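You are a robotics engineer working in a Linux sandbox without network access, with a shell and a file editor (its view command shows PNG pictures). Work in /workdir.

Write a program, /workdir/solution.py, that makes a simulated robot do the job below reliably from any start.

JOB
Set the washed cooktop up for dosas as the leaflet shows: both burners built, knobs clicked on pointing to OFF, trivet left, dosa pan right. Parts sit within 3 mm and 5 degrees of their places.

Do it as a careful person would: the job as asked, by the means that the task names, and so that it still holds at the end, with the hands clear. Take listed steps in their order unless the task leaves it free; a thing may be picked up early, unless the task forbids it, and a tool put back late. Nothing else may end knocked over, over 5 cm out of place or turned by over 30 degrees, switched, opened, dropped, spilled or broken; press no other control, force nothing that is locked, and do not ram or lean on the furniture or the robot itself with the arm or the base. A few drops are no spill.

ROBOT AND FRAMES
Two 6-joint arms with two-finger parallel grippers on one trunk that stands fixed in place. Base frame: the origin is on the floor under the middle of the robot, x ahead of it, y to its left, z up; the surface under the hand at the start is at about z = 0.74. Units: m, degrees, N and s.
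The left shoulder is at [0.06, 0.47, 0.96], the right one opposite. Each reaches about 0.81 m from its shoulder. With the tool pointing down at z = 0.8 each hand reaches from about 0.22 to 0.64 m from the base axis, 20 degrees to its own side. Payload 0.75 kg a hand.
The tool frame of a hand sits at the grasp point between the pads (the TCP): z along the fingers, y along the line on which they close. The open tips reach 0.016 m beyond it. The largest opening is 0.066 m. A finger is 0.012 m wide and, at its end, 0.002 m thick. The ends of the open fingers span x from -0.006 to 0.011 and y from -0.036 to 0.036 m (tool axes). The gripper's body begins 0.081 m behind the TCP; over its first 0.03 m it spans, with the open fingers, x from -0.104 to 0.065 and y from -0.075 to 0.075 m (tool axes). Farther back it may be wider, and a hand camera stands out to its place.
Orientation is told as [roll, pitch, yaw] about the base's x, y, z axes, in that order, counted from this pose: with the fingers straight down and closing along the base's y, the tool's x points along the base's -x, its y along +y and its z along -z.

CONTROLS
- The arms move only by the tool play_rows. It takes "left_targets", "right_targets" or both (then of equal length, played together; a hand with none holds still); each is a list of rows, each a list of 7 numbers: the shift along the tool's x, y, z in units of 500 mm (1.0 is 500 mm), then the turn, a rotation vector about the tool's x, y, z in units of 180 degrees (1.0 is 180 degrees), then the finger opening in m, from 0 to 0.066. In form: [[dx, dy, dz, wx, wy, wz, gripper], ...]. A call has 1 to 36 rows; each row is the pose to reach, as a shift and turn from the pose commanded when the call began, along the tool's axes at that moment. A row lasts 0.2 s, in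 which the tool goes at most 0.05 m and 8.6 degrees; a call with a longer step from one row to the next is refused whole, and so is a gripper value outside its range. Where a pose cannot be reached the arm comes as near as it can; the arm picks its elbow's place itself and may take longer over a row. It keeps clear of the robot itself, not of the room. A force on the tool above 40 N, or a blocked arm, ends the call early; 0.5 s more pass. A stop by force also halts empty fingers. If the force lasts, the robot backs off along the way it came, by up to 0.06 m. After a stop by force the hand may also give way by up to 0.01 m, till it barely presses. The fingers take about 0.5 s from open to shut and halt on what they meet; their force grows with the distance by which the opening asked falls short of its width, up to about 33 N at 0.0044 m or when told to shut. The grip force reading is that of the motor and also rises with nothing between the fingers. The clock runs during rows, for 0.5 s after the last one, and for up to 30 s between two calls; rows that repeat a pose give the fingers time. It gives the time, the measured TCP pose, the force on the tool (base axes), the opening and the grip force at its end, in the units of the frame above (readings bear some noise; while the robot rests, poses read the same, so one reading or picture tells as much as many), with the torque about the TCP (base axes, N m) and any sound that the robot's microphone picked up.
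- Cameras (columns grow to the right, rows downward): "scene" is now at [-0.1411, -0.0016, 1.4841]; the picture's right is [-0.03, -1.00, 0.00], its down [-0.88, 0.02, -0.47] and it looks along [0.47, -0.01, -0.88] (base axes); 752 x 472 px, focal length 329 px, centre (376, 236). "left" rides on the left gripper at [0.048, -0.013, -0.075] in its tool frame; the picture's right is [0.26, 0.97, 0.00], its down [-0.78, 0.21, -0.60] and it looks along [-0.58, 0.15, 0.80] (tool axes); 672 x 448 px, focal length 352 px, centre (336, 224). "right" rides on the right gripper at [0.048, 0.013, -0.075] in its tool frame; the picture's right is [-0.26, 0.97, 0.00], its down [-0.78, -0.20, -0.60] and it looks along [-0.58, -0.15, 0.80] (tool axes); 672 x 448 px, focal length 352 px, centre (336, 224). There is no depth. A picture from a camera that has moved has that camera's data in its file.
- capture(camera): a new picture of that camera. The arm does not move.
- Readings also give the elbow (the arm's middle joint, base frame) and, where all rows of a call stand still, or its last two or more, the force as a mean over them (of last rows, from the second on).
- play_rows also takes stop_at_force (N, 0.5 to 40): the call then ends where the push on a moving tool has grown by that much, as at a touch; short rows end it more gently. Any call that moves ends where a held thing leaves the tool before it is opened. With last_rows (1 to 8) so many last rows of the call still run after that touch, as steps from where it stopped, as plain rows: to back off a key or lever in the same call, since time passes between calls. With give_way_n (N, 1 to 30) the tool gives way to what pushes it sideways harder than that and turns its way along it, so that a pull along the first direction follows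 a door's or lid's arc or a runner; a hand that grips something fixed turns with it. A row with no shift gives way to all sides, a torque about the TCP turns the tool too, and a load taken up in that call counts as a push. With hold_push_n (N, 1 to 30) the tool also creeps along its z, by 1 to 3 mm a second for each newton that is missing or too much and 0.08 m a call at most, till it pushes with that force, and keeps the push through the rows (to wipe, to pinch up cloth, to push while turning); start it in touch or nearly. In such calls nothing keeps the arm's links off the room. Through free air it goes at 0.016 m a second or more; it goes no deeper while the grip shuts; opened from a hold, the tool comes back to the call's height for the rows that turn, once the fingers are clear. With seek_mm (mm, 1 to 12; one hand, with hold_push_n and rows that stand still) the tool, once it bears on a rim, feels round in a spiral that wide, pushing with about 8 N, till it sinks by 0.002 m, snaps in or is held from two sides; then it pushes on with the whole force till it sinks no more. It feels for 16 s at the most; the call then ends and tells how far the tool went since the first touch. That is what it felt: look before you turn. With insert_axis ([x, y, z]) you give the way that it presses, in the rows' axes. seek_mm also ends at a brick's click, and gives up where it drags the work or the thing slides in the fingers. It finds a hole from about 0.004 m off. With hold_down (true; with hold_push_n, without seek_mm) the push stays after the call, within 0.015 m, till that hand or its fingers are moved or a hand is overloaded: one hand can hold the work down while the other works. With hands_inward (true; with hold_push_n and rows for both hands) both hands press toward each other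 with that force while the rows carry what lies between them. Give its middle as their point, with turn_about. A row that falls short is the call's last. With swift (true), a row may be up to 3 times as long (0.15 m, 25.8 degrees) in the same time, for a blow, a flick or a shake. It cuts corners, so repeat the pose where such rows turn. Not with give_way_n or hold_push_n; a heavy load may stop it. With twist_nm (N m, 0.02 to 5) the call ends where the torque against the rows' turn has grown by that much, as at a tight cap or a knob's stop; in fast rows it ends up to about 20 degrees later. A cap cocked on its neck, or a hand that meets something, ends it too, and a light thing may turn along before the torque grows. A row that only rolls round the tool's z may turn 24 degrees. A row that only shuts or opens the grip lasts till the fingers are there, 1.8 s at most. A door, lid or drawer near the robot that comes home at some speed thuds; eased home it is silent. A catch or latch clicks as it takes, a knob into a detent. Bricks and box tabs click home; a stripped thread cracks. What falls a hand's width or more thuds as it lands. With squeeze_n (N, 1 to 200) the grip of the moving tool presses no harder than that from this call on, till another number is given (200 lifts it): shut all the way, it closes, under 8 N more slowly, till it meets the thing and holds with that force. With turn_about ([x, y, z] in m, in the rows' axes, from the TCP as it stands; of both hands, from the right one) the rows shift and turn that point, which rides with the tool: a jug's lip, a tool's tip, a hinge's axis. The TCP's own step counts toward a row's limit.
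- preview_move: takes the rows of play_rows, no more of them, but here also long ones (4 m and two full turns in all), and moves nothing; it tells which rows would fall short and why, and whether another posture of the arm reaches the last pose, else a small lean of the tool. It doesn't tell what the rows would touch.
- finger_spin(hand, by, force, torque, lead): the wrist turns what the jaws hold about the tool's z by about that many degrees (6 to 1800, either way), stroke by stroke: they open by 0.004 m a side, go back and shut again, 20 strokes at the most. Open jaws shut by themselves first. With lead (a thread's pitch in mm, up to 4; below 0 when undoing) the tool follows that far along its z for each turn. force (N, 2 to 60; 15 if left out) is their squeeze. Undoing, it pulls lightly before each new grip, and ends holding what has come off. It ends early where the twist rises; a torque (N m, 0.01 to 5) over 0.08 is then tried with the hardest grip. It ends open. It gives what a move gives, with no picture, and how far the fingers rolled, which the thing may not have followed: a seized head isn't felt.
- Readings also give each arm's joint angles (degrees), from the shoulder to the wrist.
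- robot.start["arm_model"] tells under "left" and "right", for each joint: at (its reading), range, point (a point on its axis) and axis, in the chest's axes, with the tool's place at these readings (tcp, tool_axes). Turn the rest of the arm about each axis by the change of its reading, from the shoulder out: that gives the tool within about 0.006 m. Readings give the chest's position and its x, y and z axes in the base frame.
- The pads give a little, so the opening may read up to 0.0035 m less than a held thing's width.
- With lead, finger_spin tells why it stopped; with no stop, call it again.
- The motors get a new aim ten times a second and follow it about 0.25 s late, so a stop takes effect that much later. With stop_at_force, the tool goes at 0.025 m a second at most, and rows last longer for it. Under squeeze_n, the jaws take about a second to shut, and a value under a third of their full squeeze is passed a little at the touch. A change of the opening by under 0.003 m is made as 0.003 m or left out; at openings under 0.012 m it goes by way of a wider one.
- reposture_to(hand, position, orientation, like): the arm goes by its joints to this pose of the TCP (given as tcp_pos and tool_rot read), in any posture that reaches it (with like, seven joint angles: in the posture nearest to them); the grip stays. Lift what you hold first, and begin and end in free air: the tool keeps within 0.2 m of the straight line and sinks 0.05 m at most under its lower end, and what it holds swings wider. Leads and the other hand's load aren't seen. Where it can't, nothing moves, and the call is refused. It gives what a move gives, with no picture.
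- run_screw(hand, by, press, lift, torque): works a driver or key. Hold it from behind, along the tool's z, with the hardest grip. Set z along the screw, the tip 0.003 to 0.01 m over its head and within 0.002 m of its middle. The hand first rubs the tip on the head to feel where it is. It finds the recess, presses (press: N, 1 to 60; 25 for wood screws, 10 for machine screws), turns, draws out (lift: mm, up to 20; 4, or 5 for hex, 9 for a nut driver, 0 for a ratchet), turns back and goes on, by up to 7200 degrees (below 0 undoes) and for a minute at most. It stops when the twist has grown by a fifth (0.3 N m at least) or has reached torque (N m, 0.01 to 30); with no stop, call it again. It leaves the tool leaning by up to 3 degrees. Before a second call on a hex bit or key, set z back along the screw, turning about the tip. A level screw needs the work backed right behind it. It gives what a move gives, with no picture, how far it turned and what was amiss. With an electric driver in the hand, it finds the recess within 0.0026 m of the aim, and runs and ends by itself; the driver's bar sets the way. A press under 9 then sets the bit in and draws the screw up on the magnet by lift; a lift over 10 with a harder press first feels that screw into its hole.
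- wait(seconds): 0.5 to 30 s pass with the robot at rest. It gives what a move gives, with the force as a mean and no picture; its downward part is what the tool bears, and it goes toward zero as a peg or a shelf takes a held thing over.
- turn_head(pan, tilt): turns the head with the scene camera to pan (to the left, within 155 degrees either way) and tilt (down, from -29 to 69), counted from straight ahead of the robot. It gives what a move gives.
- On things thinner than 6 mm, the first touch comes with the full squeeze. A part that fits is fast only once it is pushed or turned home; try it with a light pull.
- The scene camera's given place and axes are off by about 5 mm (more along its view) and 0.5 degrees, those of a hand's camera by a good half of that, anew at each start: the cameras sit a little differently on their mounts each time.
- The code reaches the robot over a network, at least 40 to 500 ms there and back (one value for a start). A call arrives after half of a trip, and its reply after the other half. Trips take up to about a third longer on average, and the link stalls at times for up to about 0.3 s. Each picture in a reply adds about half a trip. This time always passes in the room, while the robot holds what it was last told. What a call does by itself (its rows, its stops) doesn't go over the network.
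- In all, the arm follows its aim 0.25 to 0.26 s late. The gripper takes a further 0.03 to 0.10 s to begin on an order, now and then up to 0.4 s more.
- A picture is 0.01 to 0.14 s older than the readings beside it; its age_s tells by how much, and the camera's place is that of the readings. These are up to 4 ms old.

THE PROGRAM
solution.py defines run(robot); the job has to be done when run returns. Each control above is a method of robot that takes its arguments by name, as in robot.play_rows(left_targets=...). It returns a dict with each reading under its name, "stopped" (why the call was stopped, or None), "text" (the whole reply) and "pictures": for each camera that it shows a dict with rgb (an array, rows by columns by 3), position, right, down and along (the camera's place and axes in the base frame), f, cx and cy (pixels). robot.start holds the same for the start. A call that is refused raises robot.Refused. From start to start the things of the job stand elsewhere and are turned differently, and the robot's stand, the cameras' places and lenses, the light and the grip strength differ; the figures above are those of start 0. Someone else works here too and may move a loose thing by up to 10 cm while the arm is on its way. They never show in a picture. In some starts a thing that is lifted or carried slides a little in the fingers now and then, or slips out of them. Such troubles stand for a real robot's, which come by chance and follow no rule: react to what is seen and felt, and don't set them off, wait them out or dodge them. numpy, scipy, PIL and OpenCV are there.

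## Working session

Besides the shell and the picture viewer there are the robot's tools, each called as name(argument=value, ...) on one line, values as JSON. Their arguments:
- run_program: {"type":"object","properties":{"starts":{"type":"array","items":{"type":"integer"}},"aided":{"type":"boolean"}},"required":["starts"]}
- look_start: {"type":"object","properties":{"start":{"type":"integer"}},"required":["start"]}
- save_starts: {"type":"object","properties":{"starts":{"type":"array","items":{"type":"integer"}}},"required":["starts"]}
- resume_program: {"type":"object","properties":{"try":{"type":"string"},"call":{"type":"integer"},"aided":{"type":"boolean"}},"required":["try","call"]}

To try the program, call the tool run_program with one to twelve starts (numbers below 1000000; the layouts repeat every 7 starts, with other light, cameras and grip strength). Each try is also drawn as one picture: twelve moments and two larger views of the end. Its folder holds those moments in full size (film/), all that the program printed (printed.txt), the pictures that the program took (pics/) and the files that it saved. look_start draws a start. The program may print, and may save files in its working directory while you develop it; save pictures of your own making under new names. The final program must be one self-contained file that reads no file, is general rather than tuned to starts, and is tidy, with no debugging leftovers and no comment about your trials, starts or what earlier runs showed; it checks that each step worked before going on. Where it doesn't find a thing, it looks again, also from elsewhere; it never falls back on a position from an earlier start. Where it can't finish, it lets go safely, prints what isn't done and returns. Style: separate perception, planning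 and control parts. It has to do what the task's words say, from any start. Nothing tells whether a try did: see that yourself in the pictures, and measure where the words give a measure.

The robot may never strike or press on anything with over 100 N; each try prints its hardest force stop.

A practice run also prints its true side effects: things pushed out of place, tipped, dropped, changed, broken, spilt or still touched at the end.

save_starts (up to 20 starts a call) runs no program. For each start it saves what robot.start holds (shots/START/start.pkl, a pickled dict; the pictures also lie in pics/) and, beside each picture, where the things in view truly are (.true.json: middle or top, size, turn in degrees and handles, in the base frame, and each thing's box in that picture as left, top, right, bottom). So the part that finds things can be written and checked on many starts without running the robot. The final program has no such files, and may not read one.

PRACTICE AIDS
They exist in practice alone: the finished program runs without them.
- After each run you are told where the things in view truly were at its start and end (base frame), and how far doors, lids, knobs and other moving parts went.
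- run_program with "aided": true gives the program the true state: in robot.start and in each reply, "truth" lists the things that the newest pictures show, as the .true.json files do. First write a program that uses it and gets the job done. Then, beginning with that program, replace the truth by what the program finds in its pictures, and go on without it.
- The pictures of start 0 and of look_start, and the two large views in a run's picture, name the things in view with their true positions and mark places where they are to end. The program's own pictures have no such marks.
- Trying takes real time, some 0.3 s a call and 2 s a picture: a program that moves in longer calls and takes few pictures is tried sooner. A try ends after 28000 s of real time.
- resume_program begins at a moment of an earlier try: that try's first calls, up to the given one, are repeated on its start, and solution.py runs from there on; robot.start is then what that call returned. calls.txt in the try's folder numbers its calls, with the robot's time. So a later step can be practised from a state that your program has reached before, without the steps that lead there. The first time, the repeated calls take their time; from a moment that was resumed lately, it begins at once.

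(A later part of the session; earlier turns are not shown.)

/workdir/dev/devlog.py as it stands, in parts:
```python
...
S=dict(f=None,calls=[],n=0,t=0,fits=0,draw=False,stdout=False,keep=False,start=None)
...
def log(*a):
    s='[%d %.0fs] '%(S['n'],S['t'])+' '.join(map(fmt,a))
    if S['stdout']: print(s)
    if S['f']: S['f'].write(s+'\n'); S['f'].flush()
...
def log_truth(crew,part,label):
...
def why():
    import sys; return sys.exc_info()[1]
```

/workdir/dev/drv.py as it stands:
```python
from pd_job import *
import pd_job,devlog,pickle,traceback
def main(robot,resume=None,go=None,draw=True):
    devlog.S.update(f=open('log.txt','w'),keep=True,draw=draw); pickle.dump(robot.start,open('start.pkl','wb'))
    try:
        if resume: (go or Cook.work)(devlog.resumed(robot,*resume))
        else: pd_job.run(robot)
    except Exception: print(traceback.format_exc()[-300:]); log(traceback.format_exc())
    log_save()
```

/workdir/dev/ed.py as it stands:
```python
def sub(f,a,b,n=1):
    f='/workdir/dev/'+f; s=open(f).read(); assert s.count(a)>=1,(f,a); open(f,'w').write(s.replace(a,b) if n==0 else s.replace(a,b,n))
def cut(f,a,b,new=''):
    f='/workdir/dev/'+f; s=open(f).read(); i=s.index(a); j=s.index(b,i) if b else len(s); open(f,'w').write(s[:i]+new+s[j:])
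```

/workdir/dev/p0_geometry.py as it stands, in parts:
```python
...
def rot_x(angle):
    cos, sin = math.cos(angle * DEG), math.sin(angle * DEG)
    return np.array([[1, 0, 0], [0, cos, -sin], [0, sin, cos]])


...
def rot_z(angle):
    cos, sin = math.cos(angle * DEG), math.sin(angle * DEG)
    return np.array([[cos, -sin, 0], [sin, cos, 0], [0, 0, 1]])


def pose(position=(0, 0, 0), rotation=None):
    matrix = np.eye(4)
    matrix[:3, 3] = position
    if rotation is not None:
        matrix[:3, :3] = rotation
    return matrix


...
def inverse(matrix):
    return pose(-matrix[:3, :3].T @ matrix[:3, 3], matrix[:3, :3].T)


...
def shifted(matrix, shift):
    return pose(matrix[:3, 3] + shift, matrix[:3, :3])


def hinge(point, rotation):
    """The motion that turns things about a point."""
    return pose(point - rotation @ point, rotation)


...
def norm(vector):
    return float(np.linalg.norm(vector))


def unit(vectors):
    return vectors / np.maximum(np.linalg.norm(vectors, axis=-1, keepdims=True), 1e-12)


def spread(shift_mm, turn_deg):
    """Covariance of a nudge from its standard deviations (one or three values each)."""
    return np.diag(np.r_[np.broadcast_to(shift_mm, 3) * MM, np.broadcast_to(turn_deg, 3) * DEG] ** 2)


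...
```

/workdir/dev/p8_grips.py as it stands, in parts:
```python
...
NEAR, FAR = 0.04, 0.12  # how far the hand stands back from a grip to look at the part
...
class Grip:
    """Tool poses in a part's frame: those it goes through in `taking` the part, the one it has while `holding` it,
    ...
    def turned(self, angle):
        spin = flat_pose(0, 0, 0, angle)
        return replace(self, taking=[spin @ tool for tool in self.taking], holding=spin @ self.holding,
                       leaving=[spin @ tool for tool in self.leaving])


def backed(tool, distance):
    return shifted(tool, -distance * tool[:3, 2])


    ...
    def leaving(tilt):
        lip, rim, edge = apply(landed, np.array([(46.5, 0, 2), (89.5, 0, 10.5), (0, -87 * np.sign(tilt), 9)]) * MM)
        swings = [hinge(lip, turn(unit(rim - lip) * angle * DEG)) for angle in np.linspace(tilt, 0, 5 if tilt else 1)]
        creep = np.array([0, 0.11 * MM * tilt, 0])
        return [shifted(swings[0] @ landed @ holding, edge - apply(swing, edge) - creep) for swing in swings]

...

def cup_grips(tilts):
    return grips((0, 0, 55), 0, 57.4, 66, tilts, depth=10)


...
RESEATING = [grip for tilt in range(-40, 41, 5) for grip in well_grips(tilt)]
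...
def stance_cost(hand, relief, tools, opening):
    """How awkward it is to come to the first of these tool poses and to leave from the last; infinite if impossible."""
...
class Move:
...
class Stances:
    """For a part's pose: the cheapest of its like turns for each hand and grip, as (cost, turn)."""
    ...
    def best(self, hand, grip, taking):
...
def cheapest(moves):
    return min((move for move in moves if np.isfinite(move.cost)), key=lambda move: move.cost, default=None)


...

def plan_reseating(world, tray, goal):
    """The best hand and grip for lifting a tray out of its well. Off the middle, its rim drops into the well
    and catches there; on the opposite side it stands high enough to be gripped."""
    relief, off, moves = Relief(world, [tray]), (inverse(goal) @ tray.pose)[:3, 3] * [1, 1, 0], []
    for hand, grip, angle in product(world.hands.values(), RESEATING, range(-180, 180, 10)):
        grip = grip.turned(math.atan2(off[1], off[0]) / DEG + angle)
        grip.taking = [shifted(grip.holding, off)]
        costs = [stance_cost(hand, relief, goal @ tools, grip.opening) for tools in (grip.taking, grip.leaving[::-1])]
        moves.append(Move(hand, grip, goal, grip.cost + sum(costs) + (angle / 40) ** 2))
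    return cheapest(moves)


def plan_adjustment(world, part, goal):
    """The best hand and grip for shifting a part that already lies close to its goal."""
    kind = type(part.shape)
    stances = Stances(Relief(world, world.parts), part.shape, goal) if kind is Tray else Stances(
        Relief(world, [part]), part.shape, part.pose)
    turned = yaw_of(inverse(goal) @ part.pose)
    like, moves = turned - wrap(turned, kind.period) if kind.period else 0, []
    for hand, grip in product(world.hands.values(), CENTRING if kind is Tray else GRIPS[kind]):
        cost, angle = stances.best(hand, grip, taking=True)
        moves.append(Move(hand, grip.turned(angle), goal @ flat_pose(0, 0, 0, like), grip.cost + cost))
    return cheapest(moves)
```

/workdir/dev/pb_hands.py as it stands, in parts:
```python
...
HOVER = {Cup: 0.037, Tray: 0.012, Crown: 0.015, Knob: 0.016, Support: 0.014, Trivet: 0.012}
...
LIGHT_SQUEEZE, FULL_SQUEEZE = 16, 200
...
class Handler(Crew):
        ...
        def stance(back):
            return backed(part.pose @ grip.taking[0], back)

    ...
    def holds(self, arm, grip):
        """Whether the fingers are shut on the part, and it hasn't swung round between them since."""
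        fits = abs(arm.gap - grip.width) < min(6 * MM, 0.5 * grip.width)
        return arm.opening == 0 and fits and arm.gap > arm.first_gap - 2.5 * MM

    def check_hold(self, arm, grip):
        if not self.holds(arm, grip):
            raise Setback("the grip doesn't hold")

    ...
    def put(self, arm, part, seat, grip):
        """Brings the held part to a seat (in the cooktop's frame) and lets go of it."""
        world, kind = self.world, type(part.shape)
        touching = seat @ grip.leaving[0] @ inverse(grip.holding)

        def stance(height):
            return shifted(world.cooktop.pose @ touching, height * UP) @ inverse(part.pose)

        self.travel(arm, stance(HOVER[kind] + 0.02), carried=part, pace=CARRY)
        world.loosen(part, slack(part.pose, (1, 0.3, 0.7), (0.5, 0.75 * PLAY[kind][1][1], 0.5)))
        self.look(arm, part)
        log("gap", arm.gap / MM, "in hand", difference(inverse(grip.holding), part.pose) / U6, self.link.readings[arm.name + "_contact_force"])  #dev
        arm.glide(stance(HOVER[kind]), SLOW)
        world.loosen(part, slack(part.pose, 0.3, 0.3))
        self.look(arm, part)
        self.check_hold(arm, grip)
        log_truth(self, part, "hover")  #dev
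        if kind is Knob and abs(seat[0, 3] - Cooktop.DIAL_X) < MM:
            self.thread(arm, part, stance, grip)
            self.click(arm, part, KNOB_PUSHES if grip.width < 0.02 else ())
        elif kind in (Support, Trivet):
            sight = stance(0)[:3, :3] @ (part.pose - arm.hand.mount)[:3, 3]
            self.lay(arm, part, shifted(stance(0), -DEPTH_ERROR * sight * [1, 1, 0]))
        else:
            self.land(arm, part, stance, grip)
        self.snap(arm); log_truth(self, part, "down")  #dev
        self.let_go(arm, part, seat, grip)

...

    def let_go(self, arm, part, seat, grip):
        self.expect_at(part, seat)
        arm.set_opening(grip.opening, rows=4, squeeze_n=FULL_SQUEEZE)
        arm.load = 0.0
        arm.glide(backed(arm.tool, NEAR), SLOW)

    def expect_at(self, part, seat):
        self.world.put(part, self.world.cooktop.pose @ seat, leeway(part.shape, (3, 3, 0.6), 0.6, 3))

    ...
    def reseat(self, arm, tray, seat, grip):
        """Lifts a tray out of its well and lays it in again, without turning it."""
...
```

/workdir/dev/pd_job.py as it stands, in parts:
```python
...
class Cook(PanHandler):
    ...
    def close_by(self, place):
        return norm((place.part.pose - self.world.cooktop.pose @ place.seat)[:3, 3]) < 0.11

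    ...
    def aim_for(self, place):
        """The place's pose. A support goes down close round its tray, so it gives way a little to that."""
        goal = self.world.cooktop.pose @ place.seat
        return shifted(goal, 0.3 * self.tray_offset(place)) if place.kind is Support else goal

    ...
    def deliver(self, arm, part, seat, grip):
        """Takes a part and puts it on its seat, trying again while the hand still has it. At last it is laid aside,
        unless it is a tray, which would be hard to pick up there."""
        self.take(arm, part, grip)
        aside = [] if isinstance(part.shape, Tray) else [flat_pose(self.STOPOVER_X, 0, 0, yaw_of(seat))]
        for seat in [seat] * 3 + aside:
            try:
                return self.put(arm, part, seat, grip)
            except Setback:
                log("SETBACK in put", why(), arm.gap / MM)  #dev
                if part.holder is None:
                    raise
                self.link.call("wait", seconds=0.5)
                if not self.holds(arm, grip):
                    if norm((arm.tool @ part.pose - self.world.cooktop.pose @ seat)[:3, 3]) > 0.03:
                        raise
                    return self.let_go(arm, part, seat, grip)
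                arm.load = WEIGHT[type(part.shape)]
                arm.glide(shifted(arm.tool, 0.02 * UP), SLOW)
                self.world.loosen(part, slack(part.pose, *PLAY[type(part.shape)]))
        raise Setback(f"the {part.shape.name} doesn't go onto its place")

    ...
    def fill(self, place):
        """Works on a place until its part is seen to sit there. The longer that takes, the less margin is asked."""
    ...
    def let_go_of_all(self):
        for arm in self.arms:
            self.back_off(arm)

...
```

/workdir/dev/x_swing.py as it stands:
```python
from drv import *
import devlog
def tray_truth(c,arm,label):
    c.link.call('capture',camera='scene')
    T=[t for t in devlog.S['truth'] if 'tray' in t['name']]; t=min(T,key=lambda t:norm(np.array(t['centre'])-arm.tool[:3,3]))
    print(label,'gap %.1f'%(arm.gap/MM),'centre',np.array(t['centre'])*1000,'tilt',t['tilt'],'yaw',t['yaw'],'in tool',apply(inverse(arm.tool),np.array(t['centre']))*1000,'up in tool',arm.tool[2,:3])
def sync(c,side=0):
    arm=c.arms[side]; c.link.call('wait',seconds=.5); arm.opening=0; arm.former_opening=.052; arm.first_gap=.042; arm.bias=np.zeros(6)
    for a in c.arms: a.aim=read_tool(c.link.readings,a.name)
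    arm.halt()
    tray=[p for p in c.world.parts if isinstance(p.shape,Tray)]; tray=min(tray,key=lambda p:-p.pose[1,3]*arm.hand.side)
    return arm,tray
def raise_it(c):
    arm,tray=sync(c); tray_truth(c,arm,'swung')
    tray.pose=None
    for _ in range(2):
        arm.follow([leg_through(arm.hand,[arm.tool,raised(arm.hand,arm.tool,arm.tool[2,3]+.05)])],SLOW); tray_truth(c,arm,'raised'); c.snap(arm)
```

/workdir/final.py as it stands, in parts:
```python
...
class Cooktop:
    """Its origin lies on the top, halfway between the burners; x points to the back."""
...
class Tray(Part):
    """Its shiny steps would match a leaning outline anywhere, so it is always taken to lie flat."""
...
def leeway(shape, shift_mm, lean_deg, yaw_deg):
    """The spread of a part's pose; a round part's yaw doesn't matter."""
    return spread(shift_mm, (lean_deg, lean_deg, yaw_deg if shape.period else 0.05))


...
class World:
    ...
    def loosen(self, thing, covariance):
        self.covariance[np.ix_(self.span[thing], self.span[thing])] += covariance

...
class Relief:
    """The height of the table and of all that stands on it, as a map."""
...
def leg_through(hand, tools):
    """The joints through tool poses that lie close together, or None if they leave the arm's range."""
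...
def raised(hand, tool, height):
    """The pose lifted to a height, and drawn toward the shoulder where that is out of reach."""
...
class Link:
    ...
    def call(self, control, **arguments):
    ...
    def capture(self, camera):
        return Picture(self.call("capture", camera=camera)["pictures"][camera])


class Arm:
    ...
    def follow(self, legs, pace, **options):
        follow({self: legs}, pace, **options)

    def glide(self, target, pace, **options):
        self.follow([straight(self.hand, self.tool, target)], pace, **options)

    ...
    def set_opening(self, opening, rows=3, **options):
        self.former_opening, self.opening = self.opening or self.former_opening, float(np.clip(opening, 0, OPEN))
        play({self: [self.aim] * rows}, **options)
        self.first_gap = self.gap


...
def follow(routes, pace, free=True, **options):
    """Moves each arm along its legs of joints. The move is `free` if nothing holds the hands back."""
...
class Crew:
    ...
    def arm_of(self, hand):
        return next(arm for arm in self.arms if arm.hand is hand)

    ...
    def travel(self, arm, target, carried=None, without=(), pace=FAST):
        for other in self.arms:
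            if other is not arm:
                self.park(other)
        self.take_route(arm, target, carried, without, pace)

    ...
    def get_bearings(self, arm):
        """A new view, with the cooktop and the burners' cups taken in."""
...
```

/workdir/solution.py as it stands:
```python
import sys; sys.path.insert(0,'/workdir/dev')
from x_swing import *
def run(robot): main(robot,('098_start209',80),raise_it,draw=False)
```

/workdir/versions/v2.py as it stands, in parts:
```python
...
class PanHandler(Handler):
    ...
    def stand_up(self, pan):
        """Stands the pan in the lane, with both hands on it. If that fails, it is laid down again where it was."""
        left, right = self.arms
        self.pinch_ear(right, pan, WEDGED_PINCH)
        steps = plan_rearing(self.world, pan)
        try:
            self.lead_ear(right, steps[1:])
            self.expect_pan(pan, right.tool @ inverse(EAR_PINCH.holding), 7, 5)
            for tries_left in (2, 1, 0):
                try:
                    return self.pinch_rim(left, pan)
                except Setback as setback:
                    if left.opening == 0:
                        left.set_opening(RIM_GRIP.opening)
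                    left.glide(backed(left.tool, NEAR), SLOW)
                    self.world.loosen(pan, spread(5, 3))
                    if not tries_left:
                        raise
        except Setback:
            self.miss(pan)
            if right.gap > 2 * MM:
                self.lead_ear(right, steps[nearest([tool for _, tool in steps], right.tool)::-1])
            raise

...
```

```bash
cd /workdir/dev; python3 - <<'E'
from ed import *
sub('p8_grips.py','''def cup_grips(tilts):''','''def swung_grip(held, down):
    """A tray that swings round between the fingers ends up pinched by its sloping wall, hanging `down` (tool axes).
    The hand can't lie flat enough to set it down level, so it leaves it leaning on its far edge."""
    inner = np.sign(held[1, 3])
    axes = rot_x(-inner * 106.5)
    holding = inverse(pose(0.044 * unit(down - (down @ axes[:, 2]) * axes[:, 2]), axes))
    leaning = hinge(np.array([0, -inner * 88, 9]) * MM, rot_x(inner * 22))
    return Grip([holding], holding, [shifted(leaning @ holding, (0, -inner * 5 * MM, 4 * MM))], 0, 30 * MM, 0)


def cup_grips(tilts):''')
sub('pb_hands.py','''        self.travel(arm, stance(HOVER[kind] + 0.02), carried=part, pace=CARRY)
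''','''        self.travel(arm, stance(HOVER[kind] + 0.02), carried=part, pace=CARRY)
        self.check_hold(arm, grip)
''')
sub('pb_hands.py','''    def let_go(self, arm, part, seat, grip):
        self.expect_at(part, seat)
        arm.set_opening(grip.opening, rows=4, squeeze_n=FULL_SQUEEZE)
        arm.load = 0.0
        arm.glide(backed(arm.tool, NEAR), SLOW)
''','''    def lay_swung(self, arm, tray, seat):
        """Lets a tray that has swung round in the fingers hang freely, and lays it over its well right side up."""
        world, goal = self.world, self.world.cooktop.pose @ seat
        arm.follow([leg_through(arm.hand, [arm.tool, raised(arm.hand, arm.tool, goal[2, 3] + 0.2)])], SLOW)
        grip = swung_grip(tray.pose, -arm.tool[2, :3])
        world.put(tray, inverse(grip.holding), spread(10, 3), arm.hand)
        self.link.capture("scene"); log_truth(self, tray, "hanging")  #dev
        tool = goal @ grip.turned(Stances(Relief(world), tray.shape, goal).best(arm.hand, grip, False)[1]).leaving[0]
        self.travel(arm, shifted(tool, 0.03 * UP), carried=tray, pace=CARRY)
        self.get_bearings(arm)
        self.link.capture("scene"); log_truth(self, tray, "over")  #dev
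        arm.glide(tool, SLOW, free=False)
        self.link.capture("scene"); log_truth(self, tray, "down")  #dev
        self.let_go(arm, tray, seat, grip, 0.085)

    def let_go(self, arm, part, seat, grip, retreat=NEAR):
        self.expect_at(part, seat)
        arm.set_opening(grip.opening, rows=4, squeeze_n=FULL_SQUEEZE)
        arm.load = 0.0
        arm.glide(backed(arm.tool, retreat), SLOW)
''')
sub('pd_job.py','''            except Setback:
                log("SETBACK in put", why(), arm.gap / MM)  #dev
                if part.holder is None:
                    raise
                self.link.call("wait", seconds=0.5)
                if not self.holds(arm, grip):
                    if norm((arm.tool @ part.pose - self.world.cooktop.pose @ seat)[:3, 3]) > 0.03:
                        raise
                    return self.let_go(arm, part, seat, grip)
''','''            except Setback as setback:
                log("SETBACK in put", why(), arm.gap / MM)  #dev
                if part.holder is None:
                    raise
                self.link.call("wait", seconds=0.5)
                if not self.holds(arm, grip):
                    if norm((arm.tool @ part.pose - self.world.cooktop.pose @ seat)[:3, 3]) < 0.03:
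                        return self.let_go(arm, part, seat, grip)
                    if isinstance(part.shape, Tray) and arm.gap < 0.03 and "left the tool" not in str(setback):
                        return self.lay_swung(arm, part, seat)
                    raise
''')
E
cat >> x_swing.py <<'E'
def recover(c,side=0,inner=-1):
    arm,tray=sync(c,side); tray_truth(c,arm,'swung')
    place=[p for p in c.places if p.kind is Tray][side]; place.part=tray
    c.world.put(tray,pose((0,inner*.064,-.016)),spread(1,1),arm.hand); arm.load=.5
    c.lay_swung(arm,tray,place.seat); tray_truth(c,arm,'laid')
    c.fill(place); tray_truth(c,arm,'end')
E
cd ..; sed -i "s/raise_it/recover/" solution.py
```

```text
(no output)
```

resume_program(try="097_start209", call=98, aided=true)

```text
start 209: the program ran to its end; ended at 388 s after 49 calls; force stops 0; side effects: none; picture: runs/103_start209/film.png
truly, at the start (base frame, m): burner cup middle [0.317, 0.074, 0.776], turned -100.0 degrees; washed drip tray middle [0.285, 0.223, 0.747], turned -89.0 degrees; brass burner crown middle [0.335, -0.155, 0.748], turned -97.0 degrees; washed pan support middle [0.674, 0.35, 0.755], turned -76.0 degrees; burner cup middle [0.337, -0.024, 0.776], turned -91.0 degrees; washed drip tray middle [0.31, -0.475, 0.747], turned -91.0 degrees; brass burner crown middle [0.25, -0.068, 0.748], turned -85.0 degrees; washed pan support middle [0.378, 0.457, 0.755], turned -51.0 degrees; washed trivet middle [0.244, -0.286, 0.745], turned -89.0 degrees; washed dosa pan middle [0.652, -0.515, 0.753], turned 23.0 degrees; cooktop knob middle [0.232, 0.055, 0.756], turned -71.0 degrees; cooktop knob middle [0.241, -0.171, 0.756], turned -179.0 degrees
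truly, at the end (base frame, m): burner cup middle [0.585, 0.085, 0.8], turned -140.0 degrees; washed drip tray middle [0.584, 0.086, 0.83], turned -78.0 degrees; brass burner crown middle [0.335, -0.155, 0.748], turned -97.0 degrees; washed pan support middle [0.674, 0.35, 0.755], turned -76.0 degrees; burner cup middle [0.585, -0.185, 0.8], turned -41.0 degrees; washed drip tray middle [0.31, -0.475, 0.747], turned -91.0 degrees; brass burner crown middle [0.25, -0.068, 0.748], turned -85.0 degrees; washed pan support middle [0.378, 0.457, 0.755], turned -51.0 degrees; washed trivet middle [0.244, -0.286, 0.745], turned -89.0 degrees; washed dosa pan middle [0.652, -0.515, 0.753], turned 23.0 degrees; cooktop knob middle [0.232, 0.055, 0.756], turned -71.0 degrees; cooktop knob middle [0.241, -0.171, 0.756], turned -179.0 degrees; leaflet middle [0.849, -0.05, 0.993], turned -90.0 degrees
swung gap 17.7 centre [644. 183. 909.] tilt 129 yaw 15.0 in tool [23.18 21.17 29.81] up in tool [-0.4   0.36 -0.84]
laid gap 30.0 centre [579.  98. 833.] tilt 5 yaw -78.0 in tool [ 15.87  19.   124.35] up in tool [ 0.   -0.77 -0.63]
end gap 65.7 centre [584.  86. 830.] tilt 0 yaw -78.0 in tool [-69.76  20.56 135.7 ] up in tool [ 0.44 -0.25 -0.86]
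```

```bash
cd /workdir; grep -v "settle\|sighting\|short\|  fit" runs/103_start209/log.txt | cut -c1-200 | head -40
```

```text
[85 289s] TRUTH hanging Tray [616. 161. 985.] z [ 865. 1106.] yaw -19 tilt 97 | est-true [ 8.81 -5.55 -5.59] dyaw 0 lean 96.3
[88 295s] TRUTH over Tray [577.  84. 903.] z [850. 957.] yaw -77 tilt 27 | est-true [ 4.89 -9.91 -5.8 ] dyaw 0 lean 22.6
[90 298s] TRUTH down Tray [577.  84. 873.] z [820. 927.] yaw -77 tilt 27 | est-true [  4.78 -10.37  -5.89] dyaw 0 lean 22.4
[97 312s] MISFIT left drip tray [-5.67 13.23  2.86] lean 4.58 yaw 0
[97 312s] TRUTH left Tray [579.  98. 833.] z [817. 849.] yaw -78 tilt 5 | est-true [-1.36 -1.45  1.7 ] dyaw 0 lean 4.6
[97 312s] ===== left drip tray left adjust reseat tilt 34.1 34.1 w 43 cost 4 goal [ -0.  135.  -10.9] 0
[102 325s] at grip [ 0.05 -1.05 -4.05  0.14 -0.22 -0.19] dz 3.02
[103 327s] gap 43.2 well
[104 327s] TRUTH gripped Tray [581.  95. 833.] z [818. 848.] yaw -78 tilt 4 | est-true [-3.36  1.55  1.7 ] dyaw 0 lean 4.6
[106 332s] gap 41.5 over
[107 332s] TRUTH over Tray [575.  84. 878.] z [851. 905.] yaw -78 tilt 12 | est-true [  2.64  12.55 -43.3 ] dyaw 0 lean 4.6
[108 337s] gap 42.6 down
[109 337s] TRUTH down Tray [587.  81. 838.] z [822. 855.] yaw -78 tilt 5 | est-true [-9.36 15.55 -3.3 ] dyaw 0 lean 4.6
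[113 349s] MISFIT left drip tray [ 1.89 -3.97  0.02] lean 0.268 yaw 0
[113 349s] TRUTH left Tray [587.  81. 830.] z [823. 838.] yaw -78 tilt 0 | est-true [-2.03 -1.08  1.91] dyaw 0 lean 0.245
[113 349s] ===== left drip tray left adjust centre tilt 30 30 w 66 cost 1.96 goal [  0.  135.  -10.9] 0
[116 359s] at grip [-0.28 -0.54  0.75  0.06 -0.09  0.01] dz -0.507
[117 362s] stroke -1 spare 7.41 along -11.3 aside 0.159 z 0.375
[118 364s] stroke -1 spare 2.51 along -17.5 aside -0.583 z 1.47
[119 366s] stroke -1 spare 2.38 along -17.2 aside -0.42 z 1.06
[120 368s] stroke -1 spare 1.18 along -19.1 aside -0.359 z 1.38
[121 368s] TRUTH stroke Tray [584.  86. 830.] z [823. 837.] yaw -78 tilt 0 | est-true [ 0.94 -6.    1.98] dyaw 0 lean 0.256
[121 368s] ahead [ 0.77 -0.64  0.  ] seat [583.08  83.88 824.98]
[122 372s] stroke 1 spare 14.7 along 9.13 aside -0.694 z 1.57
[123 374s] stroke 1 spare 1.95 along 21.6 aside 1.11 z 2.18
[123 374s] stroke 1 spare 1.95 along 21.6 aside 1.11 z 2.18
[123 374s] stroke 1 spare 1.95 along 21.6 aside 1.11 z 2.18
[124 374s] TRUTH stroke Tray [584.  86. 830.] z [823. 837.] yaw -78 tilt 0 | est-true [ 0.94 -6.    1.98] dyaw 0 lean 0.256
[124 374s] ahead [ 0.77 -0.64  0.  ] seat [583.08  83.88 824.98]
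[128 387s] MISFIT left drip tray [-0.98  0.83 -0.04] lean 0.23 yaw 0
[128 387s] TRUTH left Tray [584.  86. 830.] z [823. 837.] yaw -78 tilt 0 | est-true [-1.84 -1.22  1.94] dyaw 0 lean 0.192
```

```bash
cd /workdir; sed -i "s/('098_start209',80)/('089_start73',95)/" solution.py
```

```text
(no output)
```

resume_program(try="089_start73", call=109, aided=true)

```text
start 73: the program ran to its end; ended at 342 s after 16 calls; force stops 0; side effects: none; picture: runs/104_start73/film.png
truly, at the start (base frame, m): burner cup middle [0.321, 0.06, 0.776], turned -89.0 degrees; washed drip tray middle [0.28, 0.222, 0.747], turned -91.0 degrees; brass burner crown middle [0.354, -0.118, 0.748], turned -124.0 degrees; washed pan support middle [0.704, 0.391, 0.755], turned -58.0 degrees; burner cup middle [0.351, -0.016, 0.777], turned -91.0 degrees; washed drip tray middle [0.287, -0.525, 0.747], turned -97.0 degrees; brass burner crown middle [0.229, -0.074, 0.748], turned -80.0 degrees; washed pan support middle [0.37, 0.474, 0.755], turned -35.0 degrees; washed trivet middle [0.28, -0.293, 0.745], turned -90.0 degrees; washed dosa pan middle [0.615, -0.484, 0.753], turned -17.0 degrees; cooktop knob middle [0.237, 0.041, 0.756], turned -27.0 degrees; cooktop knob middle [0.232, -0.176, 0.756], turned -172.0 degrees
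truly, at the end (base frame, m): burner cup middle [0.585, 0.085, 0.8], turned 172.0 degrees; washed drip tray middle [0.584, 0.085, 0.83], turned -18.0 degrees; brass burner crown middle [0.354, -0.118, 0.748], turned -124.0 degrees; washed pan support middle [0.704, 0.391, 0.755], turned -58.0 degrees; burner cup middle [0.586, -0.185, 0.8], turned -39.0 degrees; washed drip tray middle [0.287, -0.525, 0.747], turned -97.0 degrees; brass burner crown middle [0.229, -0.074, 0.748], turned -80.0 degrees; washed pan support middle [0.37, 0.474, 0.755], turned -35.0 degrees; washed trivet middle [0.28, -0.293, 0.745], turned -90.0 degrees; washed dosa pan middle [0.615, -0.484, 0.753], turned -17.0 degrees; cooktop knob middle [0.237, 0.041, 0.756], turned -27.0 degrees; cooktop knob middle [0.232, -0.176, 0.756], turned -172.0 degrees; leaflet middle [0.849, -0.05, 0.993], turned -90.0 degrees
swung gap 15.4 centre [582.  73. 884.] tilt 65 yaw -50.0 in tool [  8.86 -45.82  28.41] up in tool [-0.51  0.32 -0.8 ]
laid gap 30.2 centre [584.  85. 830.] tilt 0 yaw -18.0 in tool [ 23.05  15.01 135.84] up in tool [-0.01 -0.78 -0.63]
end gap 65.9 centre [584.  85. 830.] tilt 0 yaw -18.0 in tool [-59.84  17.57 133.84] up in tool [ 0.48 -0.13 -0.87]
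```

```bash
cd /workdir; grep "TRUTH\|====\|SETB" runs/104_start73/log.txt | cut -c1-160 | head -8; sed -i "s/('089_start73',95)/('073_start45',81)/" solution.py
```

```text
[100 321s] TRUTH hanging Tray [601.  98. 978.] z [ 875. 1082.] yaw -43 tilt 94 | est-true [-4.92  4.92  2.86] dyaw 0 lean 94.5
[103 327s] TRUTH over Tray [590.  71. 896.] z [835. 957.] yaw -17 tilt 26 | est-true [-4.67  5.75  1.14] dyaw 0 lean 22.2
[105 330s] TRUTH down Tray [592.  70. 869.] z [809. 928.] yaw -17 tilt 25 | est-true [-4.72  6.38  0.26] dyaw 0 lean 21.7
[110 341s] TRUTH left Tray [584.  85. 830.] z [823. 838.] yaw -18 tilt 0 | est-true [-1.68  1.67  0.85] dyaw 0 lean 0.228
```

resume_program(try="073_start45", call=94, aided=true)

```text
start 45: the program ran to its end; ended at 372 s after 46 calls; force stops 0; side effects: none; picture: runs/105_start45/film.png
truly, at the start (base frame, m): burner cup middle [0.32, 0.06, 0.776], turned -89.0 degrees; washed drip tray middle [0.28, 0.222, 0.747], turned -91.0 degrees; brass burner crown middle [0.354, -0.118, 0.748], turned -124.0 degrees; washed pan support middle [0.704, 0.391, 0.755], turned -58.0 degrees; burner cup middle [0.351, -0.016, 0.777], turned -91.0 degrees; washed drip tray middle [0.287, -0.525, 0.747], turned -97.0 degrees; brass burner crown middle [0.229, -0.074, 0.748], turned -80.0 degrees; washed pan support middle [0.37, 0.474, 0.755], turned -35.0 degrees; washed trivet middle [0.28, -0.293, 0.745], turned -90.0 degrees; washed dosa pan middle [0.615, -0.484, 0.753], turned -16.0 degrees; cooktop knob middle [0.237, 0.041, 0.756], turned -27.0 degrees; cooktop knob middle [0.232, -0.176, 0.756], turned -172.0 degrees
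truly, at the end (base frame, m): burner cup middle [0.585, 0.085, 0.8], turned -105.0 degrees; washed drip tray middle [0.586, 0.085, 0.83], turned -36.0 degrees; brass burner crown middle [0.354, -0.118, 0.748], turned -124.0 degrees; washed pan support middle [0.704, 0.391, 0.755], turned -58.0 degrees; burner cup middle [0.585, -0.185, 0.8], turned -41.0 degrees; washed drip tray middle [0.287, -0.525, 0.747], turned -97.0 degrees; brass burner crown middle [0.229, -0.074, 0.748], turned -80.0 degrees; washed pan support middle [0.37, 0.474, 0.755], turned -35.0 degrees; washed trivet middle [0.28, -0.293, 0.745], turned -90.0 degrees; washed dosa pan middle [0.615, -0.484, 0.753], turned -16.0 degrees; cooktop knob middle [0.237, 0.041, 0.756], turned -27.0 degrees; cooktop knob middle [0.232, -0.176, 0.756], turned -172.0 degrees; leaflet middle [0.849, -0.05, 0.993], turned -90.0 degrees
swung gap 9.0 centre [578.  68. 886.] tilt 73 yaw -53.0 in tool [ 20.3  -35.19  37.27] up in tool [-0.54  0.28 -0.79]
laid gap 30.4 centre [585.  74. 833.] tilt 4 yaw -40.0 in tool [ 27.31  13.54 142.32] up in tool [-0.01 -0.79 -0.62]
end gap 65.8 centre [586.  85. 830.] tilt 0 yaw -36.0 in tool [-70.12  16.63 138.81] up in tool [ 0.49 -0.13 -0.86]
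```

```bash
cd /workdir; grep "TRUTH\|====\|SETB" runs/105_start45/log.txt | cut -c1-160 | head -8
```

```text
[86 276s] TRUTH hanging Tray [590.  81. 968.] z [ 846. 1091.] yaw -41 tilt 92 | est-true [-5.61  1.57  9.62] dyaw 0 lean 92.6
[89 282s] TRUTH over Tray [590.  70. 894.] z [839. 949.] yaw -40 tilt 26 | est-true [-3.11  6.84  5.03] dyaw 0 lean 22.4
[91 285s] TRUTH down Tray [592.  67. 868.] z [815. 921.] yaw -40 tilt 25 | est-true [-3.16  7.03  5.02] dyaw 0 lean 21.6
[96 296s] TRUTH left Tray [585.  74. 833.] z [817. 849.] yaw -40 tilt 4 | est-true [-1.42 -0.71 -0.13] dyaw 0 lean 1.18
[96 296s] ===== left drip tray left adjust reseat tilt 34.1 34.1 w 43 cost 4.06 goal [  0.  135.  -10.9] 0
[102 310s] TRUTH gripped Tray [584.  74. 833.] z [816. 849.] yaw -39 tilt 4 | est-true [-0.54 -0.89 -0.11] dyaw 0 lean 1.18
[104 314s] TRUTH over Tray [571.  91. 885.] z [867. 902.] yaw -38 tilt 5 | est-true [ 12.46 -17.89 -52.11] dyaw 0 lean 1.18
[106 319s] TRUTH down Tray [583.  89. 836.] z [821. 851.] yaw -37 tilt 4 | est-true [  0.46 -15.89  -3.11] dyaw 0 lean 1.18
```

```bash
cd /workdir/dev; python3 - <<'E'
from ed import *
cut('p8_grips.py','def plan_reseating','def plan_adjustment','''def plan_reseating(world, tray, goal):
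    """The best hand and grip for lifting a tray out of its well, by a side whose lip has the well's hollow under it.
    Off the middle, its rim drops into the well and catches there; the opposite side stands high."""
    relief, off, moves = Relief(world, [tray]), (inverse(goal) @ tray.pose)[:3, 3] * [1, 1, 0], []
    for hand, grip, angle in product(world.hands.values(), RESEATING, range(-180, 180, 10)):
        heading = math.atan2(off[1], off[0]) / DEG + angle
        if 0.042 < norm(off + Tray.HOLE * rot_z(heading)[:, 0]) < Cooktop.WELL_RADIUS - 2 * MM:
            grip = grip.turned(heading)
            grip.taking = [shifted(grip.holding, off)]
            cost = sum(stance_cost(hand, relief, goal @ tools, grip.opening)
                       for tools in (grip.taking, grip.leaving[::-1]))
            moves.append(Move(hand, grip, goal, grip.cost + cost + (angle / 40) ** 2))
    return cheapest(moves)


''')
sub('pd_job.py',"norm((place.part.pose - self.world.cooktop.pose @ place.seat)[:3, 3]) < 0.11","norm((place.part.pose - self.world.cooktop.pose @ place.seat)[:3, 3]) < 0.13")
E
cat >> x_swing.py <<'E'
def misplace(offsets):
  def go(c):
    c.link.call('wait',seconds=.5)
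    for side,offs in offsets:
        place=[p for p in c.places if p.kind is Tray][side]; arm=c.arms[side]
        if place.part not in c.seated: c.fill(place)
        for off in offs:
            c.seated.discard(place.part); goal=c.aim_for(place)
            m=min((m for m in [plan_reseating(c.world,place.part,goal)]),key=lambda m:m.cost); arm=c.arm_of(m.hand)
            g=replace(m.grip,leaving=[shifted(t,np.r_[off,13]*MM) for t in m.grip.leaving])
            try: c.reseat(arm,place.part,place.seat,g)
            except Setback as e: print('setup failed',e); c.let_go_of_all()
            c.expect_at(place.part,shifted(place.seat,np.r_[off,11]*MM)); c.world.loosen(place.part,leeway(Tray,(5,5,2),0,0))
            c.link.call('capture',camera='scene'); t=min([t for t in devlog.S['truth'] if 'tray' in t['name']],key=lambda t:norm(np.array(t['centre'])-goal[:3,3])); n=devlog.S['n']; log('##### OFFSET',side,off)
            try: c.TRIES=8; c.fill(place); ok='OK'
            except Impasse as e: ok='FAILED'
            print(side,off,np.array(t['centre'])*1000,t['tilt'],ok,n,devlog.S['n']-n)
            if ok!='OK': return
  return go
E
cd ..; cat > solution.py <<'E'
import sys; sys.path.insert(0,'/workdir/dev')
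from x_swing import *
def run(robot): main(robot,('098_start209',119),misplace([(0,[(-30,15),(-55,25),(-80,35),(-105,45),(20,45),(0,-60),(50,0),(-60,-60)]),(1,[(-35,-20),(-70,-40),(-100,-55),(30,-60)])]),draw=False)
E
grep -n close_by dev/*.py | grep -v x_
```

```text
dev/pd_job.py:58:    def close_by(self, place):
dev/pd_job.py:89:        if place.kind is Tray and self.close_by(place):
dev/pd_job.py:175:                if self.close_by(place):
```

resume_program(try="098_start209", call=119, aided=true)

```text
start 209: the program ran to its end; ended at 1446 s after 463 calls; force stops 0; side effects: none; picture: runs/106_start209/film.png
truly, at the start (base frame, m): burner cup middle [0.317, 0.074, 0.776], turned -100.0 degrees; washed drip tray middle [0.285, 0.223, 0.747], turned -89.0 degrees; brass burner crown middle [0.335, -0.155, 0.748], turned -97.0 degrees; washed pan support middle [0.674, 0.35, 0.755], turned -76.0 degrees; burner cup middle [0.337, -0.024, 0.776], turned -91.0 degrees; washed drip tray middle [0.31, -0.475, 0.747], turned -91.0 degrees; brass burner crown middle [0.25, -0.068, 0.748], turned -85.0 degrees; washed pan support middle [0.378, 0.457, 0.755], turned -51.0 degrees; washed trivet middle [0.244, -0.286, 0.745], turned -89.0 degrees; washed dosa pan middle [0.652, -0.515, 0.753], turned 23.0 degrees; cooktop knob middle [0.232, 0.055, 0.756], turned -71.0 degrees; cooktop knob middle [0.241, -0.171, 0.756], turned -179.0 degrees
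truly, at the end (base frame, m): burner cup middle [0.585, 0.085, 0.8], turned -143.0 degrees; washed drip tray middle [0.585, 0.085, 0.83], turned -99.0 degrees; brass burner crown middle [0.335, -0.155, 0.748], turned -97.0 degrees; washed pan support middle [0.674, 0.35, 0.755], turned -76.0 degrees; burner cup middle [0.585, -0.185, 0.8], turned -41.0 degrees; washed drip tray middle [0.31, -0.475, 0.747], turned -91.0 degrees; brass burner crown middle [0.25, -0.068, 0.748], turned -85.0 degrees; washed pan support middle [0.378, 0.457, 0.755], turned -51.0 degrees; washed trivet middle [0.244, -0.286, 0.745], turned -89.0 degrees; washed dosa pan middle [0.652, -0.515, 0.753], turned 23.0 degrees; cooktop knob middle [0.232, 0.055, 0.756], turned -71.0 degrees; cooktop knob middle [0.241, -0.171, 0.756], turned -179.0 degrees; leaflet middle [0.849, -0.05, 0.993], turned -90.0 degrees
setup failed stopped in row 7 (left hand): the held thing left the tool; the commanded pose is now the measured one
0 (-30, 15) [581.  82. 830.] 0 OK 135 83
setup failed stopped in row 7 (left hand): the held thing left the tool; the commanded pose is now the measured one
0 (-55, 25) [588.  87. 830.] 0 OK 231 23
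setup failed stopped in row 6 (left hand): the held thing left the tool; the commanded pose is now the measured one
0 (-80, 35) [590.  86. 830.] 0 OK 269 73
setup failed stopped in row 7 (left hand): the held thing left the tool; the commanded pose is now the measured one
0 (-105, 45) [582.  95. 833.] 4 OK 354 38
setup failed stopped in row 7 (left hand): the held thing left the tool; the commanded pose is now the measured one
0 (20, 45) [580.  85. 830.] 0 OK 406 51
setup failed stopped in row 8 (left hand): the held thing left the tool; the commanded pose is now the measured one
0 (0, -60) [583.  87. 830.] 0 FAILED 467 115
```

```bash
cd /workdir; ls versions; ls runs | tail -5; wc -l dev/p*.py; cat dev/pd_job.py
```

```text
v1.py
v2.py
v3.py
v4.py
v5.py
102_start209
103_start209
104_start73
105_start45
106_start209
   123 dev/p0_geometry.py
   351 dev/p1_edges.py
    59 dev/p2_gripper.py
    63 dev/p3_kinematics.py
   223 dev/p4_shapes.py
   225 dev/p5_world.py
   124 dev/p6_search.py
   195 dev/p7_paths.py
   269 dev/p8_grips.py
   146 dev/p8b_pan.py
   207 dev/p9_arm.py
   169 dev/pa_looks.py
   325 dev/pb_hands.py
   315 dev/pc_pan.py
   232 dev/pd_job.py
  3026 total
from pc_pan import *  #dev

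# ======================================================================================
# The job.
# ======================================================================================


@dataclass(eq=False)
class Place:
    """Where the leaflet wants a part: on which side (1 is left), and its pose in the cooktop's frame."""
    kind: type
    side: int
    x: float
    z: float
    yaw: float
    part: Thing = None
    pushes: int = 0

    @property
    def seat(self):
        return flat_pose(self.x, self.side * Cooktop.BURNER_Y, self.z, self.yaw)

    @property
    def name(self):
        return ("left " if self.side > 0 else "right ") + self.kind.name


def leaflet():
    """The places in the leaflet's order."""
    steps = ((Cup, (1, -1), 0, -0.0699, 0), (Tray, (1, -1), 0, -0.0109, 0), (Crown, (1, -1), 0, -0.004, 0),
             (Knob, (1, -1), Cooktop.DIAL_X, 0.004, 0), (Support, (-1, 1), 0, 0.001, 45),
             (Trivet, (1,), 0, 0.0283, -90), (Pan, (-1,), 0, 0.0323, -65))
    return [Place(kind, side, x, z, yaw) for kind, sides, x, z, yaw in steps for side in sides]


# Shares of what the job allows. Parts that others are put on may still be nudged, so they need more margin.
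AIMED_MISFIT = {Cup: 0.85, Tray: 0.52, Crown: 0.85, Knob: 0.85, Support: 0.7, Trivet: 0.75, Pan: 0.68}


class Cook(PanHandler):
    TRIES = 20
    STOPOVER_X = -0.148

    def __init__(self, robot):
        self.places = leaflet()
        super().__init__(robot, [place.kind() for place in sorted(self.places, key=lambda place: -place.kind().radius)])

    def below(self, place, kind):
        return next(other for other in self.places if other.kind is kind and other.side == place.side)

    def misfit(self, place):
        """How far the part is from its place, as a share of what the job allows. Heights are seen less well."""
        miss, period = inverse(self.world.cooktop.pose @ place.seat) @ place.part.pose, place.kind.period
        yaw = wrap(yaw_of(miss), period) if period else 0
        distance = math.hypot(*miss[:2, 3], max(abs(miss[2, 3]) - 0.5 * MM, 0))
        return max(distance / (3 * MM), lean_of(miss) / 5, abs(yaw) / 5)

    def close_by(self, place):
        return norm((place.part.pose - self.world.cooktop.pose @ place.seat)[:3, 3]) < 0.13

    def choose(self, place):
        """The free part of the right kind that lies farthest to the place's side."""
        free = [part for part in self.world.parts if isinstance(part.shape, place.kind) and part not in self.seated]
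        for _ in range(2):
            if any(part.pose is None for part in free):
                self.survey(free)
        free = [part for part in free if part.pose is not None]
        if not free:
            raise Impasse(f"no {place.kind.name} is to be found")
        near = [part for part in free if norm((part.pose - self.world.cooktop.pose @ place.seat)[:2, 3]) < 0.03]
        return near[0] if near else max(free, key=lambda part: place.side * part.pose[1, 3])

    def tray_offset(self, place):
        tray = self.below(place, Tray)
        return (tray.part.pose - self.world.cooktop.pose @ tray.seat)[:3, 3] * [1, 1, 0]

    def aim_for(self, place):
        """The place's pose. A support goes down close round its tray, so it gives way a little to that."""
        goal = self.world.cooktop.pose @ place.seat
        return shifted(goal, 0.3 * self.tray_offset(place)) if place.kind is Support else goal

    def stopovers(self, period):
        return [self.world.cooktop.pose @ flat_pose(self.STOPOVER_X, 0, 0, yaw)
                for yaw in range(0, period or 1, max(15, period // 12))]

    def ways(self, place, goal):
        """The ways to move a part toward its goal, the gentlest first, each as a method and its plan."""
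        world, part = self.world, place.part
        if place.kind is Tray and self.close_by(place):
            place.pushes += 1
            if norm((part.pose - goal)[:2, 3]) < 5.5 * MM and place.pushes < 5:
                overshoot = 0.25 if place.pushes == 1 else 0.7
                yield partial(self.centre, overshoot=overshoot), plan_adjustment(world, part, goal)
            place.pushes = 0
            yield self.reseat, plan_reseating(world, part, goal)
        elif place.kind in (Knob, Support, Trivet) and self.misfit(place) < 2.7:
            if place.kind is Support and norm(off := self.tray_offset(place)) > 1.8 * MM:
                draw_tray_along = partial(self.adjust, via=(off, -Support.CLEARANCE * unit(off)))
                yield draw_tray_along, plan_adjustment(world, part, shifted(goal, -0.3 * off))
            yield self.adjust, plan_adjustment(world, part, goal)
        yield self.deliver, plan_move(world, part, goal, self.stopovers(place.kind.period))
        if isinstance(part.shape, ToppledCup):
            yield self.lay_clear, plan_clearing(world, part, goal, self.stopovers(ToppledCup.period))

    def bring(self, place):
        """Makes one move that brings the part to its place, or nearer to it."""
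        part, cooktop, goal = place.part, self.world.cooktop.pose, self.aim_for(place)
        if place.kind is Pan:
            return (self.adjust_pan if part.pose[2, 3] > cooktop[2, 3] else self.move_pan)(part, goal)
        for method, move in self.ways(place, goal):
            if move is not None:
                log("=====", place.name, move.hand.name, "" if method == self.deliver else "adjust", getattr(method, "func", method).__name__ + " shove" * ("via" in getattr(method, "keywords", ())), "tilt", 180 - lean_of(move.grip.taking[0]), 180 - lean_of(move.grip.leaving[0]), "w", move.grip.width / MM, "cost", move.cost, "goal", (inverse(cooktop) @ move.goal)[:3, 3] / MM, yaw_of(inverse(cooktop) @ move.goal))  #dev
                return method(self.arm_of(move.hand), part, inverse(cooktop) @ move.goal, move.grip)
        self.miss(part)
        raise Setback(f"no grip on the {part.shape.name} is in reach")

    def deliver(self, arm, part, seat, grip):
        """Takes a part and puts it on its seat, trying again while the hand still has it. At last it is laid aside,
        unless it is a tray, which would be hard to pick up there."""
        self.take(arm, part, grip)
        aside = [] if isinstance(part.shape, Tray) else [flat_pose(self.STOPOVER_X, 0, 0, yaw_of(seat))]
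        for seat in [seat] * 3 + aside:
            try:
                return self.put(arm, part, seat, grip)
            except Setback as setback:
                log("SETBACK in put", why(), arm.gap / MM)  #dev
                if part.holder is None:
                    raise
                self.link.call("wait", seconds=0.5)
                if not self.holds(arm, grip):
                    if norm((arm.tool @ part.pose - self.world.cooktop.pose @ seat)[:3, 3]) < 0.03:
                        return self.let_go(arm, part, seat, grip)
                    if isinstance(part.shape, Tray) and arm.gap < 0.03 and "left the tool" not in str(setback):
                        return self.lay_swung(arm, part, seat)
                    raise
                arm.load = WEIGHT[type(part.shape)]
                arm.glide(shifted(arm.tool, 0.02 * UP), SLOW)
                self.world.loosen(part, slack(part.pose, *PLAY[type(part.shape)]))
        raise Setback(f"the {part.shape.name} doesn't go onto its place")

    def lay_clear(self, arm, cup, seat, grip):
        self.deliver(arm, cup, seat, grip)
        cup.shape = ToppledCup()
        self.expect_at(cup, seat)

    def sits(self, place, allowed):
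        """Looks whether the part is in its place, and a support's tray still is. A support that leans rides on it."""
        view = self.verify(place.part)
        log_misfit(self, place)  #dev
        if place.kind is Knob:
            return place.part in self.clicked
        if place.kind is Support:
            tray = self.below(place, Tray)
            self.world.loosen(tray.part, leeway(tray.kind, (2, 2, 0), 0, 0))
            self.world.observe(view, tray.part)
            log_misfit(self, tray)  #dev
            riding = lean_of(inverse(self.world.cooktop.pose) @ place.part.pose) > 0.4
            return max(self.misfit(place), self.misfit(tray), 0.9 * riding) < allowed
        return self.misfit(place) < allowed

    def accept(self, place):
        """Cups and crowns serve as landmarks from now on; their sockets leave them little play."""
        self.seated.add(place.part)
        if place.kind in (Cup, Crown):
            seat = self.world.cooktop.pose @ place.seat
            where = shifted(seat, (place.part.pose - seat)[:3, 3] * [0.5, 0.5, 0])
            self.world.put(place.part, where, leeway(place.kind, (0.35, 0.35, 0.05), 0.05, 0))

    def fill(self, place):
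        """Works on a place until its part is seen to sit there. The longer that takes, the less margin is asked."""
        allowed = AIMED_MISFIT[place.kind]
        for _ in range(self.TRIES):
            try:
                place.part = self.choose(place)
                if self.close_by(place):
                    if self.sits(place, allowed):
                        return self.accept(place)
                    allowed = min(allowed + 0.05, 0.92)
                self.bring(place)
            except Setback:
                log("SETBACK", why())  #dev
                self.let_go_of_all()
        raise Impasse(f"the {place.name} doesn't come to sit in its place")

    def let_go_of_all(self):
        for arm in self.arms:
            self.back_off(arm)

    def set_up(self):
        self.find_cooktop()
        for arm in self.arms:
            self.calibrate(arm)
        self.survey(self.world.parts)

    def recheck(self, place):
        """Looks at a part again after the work on the others, and puts it right if it has been moved."""
        with suppress(Setback):
            self.verify(place.part)
            log_misfit(self, place)  #dev
        if place.part.pose is None or self.misfit(place) > 0.92:
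            self.seated.discard(place.part)
            self.fill(place)

    def work(self):
        for place in self.places:
            checkpoint(self)  #dev
            if place.part not in self.seated:
                self.fill(place)
        self.recheck(next(place for place in self.places if place.kind is Trivet))

    def clear_hands(self):
        self.let_go_of_all()
        for arm in self.arms:
            with suppress(Setback):
                self.park(arm)

    def left_undone(self):
        return [place.name for place in self.places if place.part not in self.seated or self.misfit(place) > 1]


def run(robot):
    cook = Cook(robot)
    try:
        cook.set_up()
        cook.work()
    except Exception as trouble:
        print("Stopped:", trouble)
        import traceback; log(traceback.format_exc())  #dev
    if cook.world.cooktop.pose is not None:
        cook.clear_hands()
    undone = cook.left_undone()
    print("Not in place: " + ", ".join(undone) if undone else "The cooktop is set up for dosas.")
```

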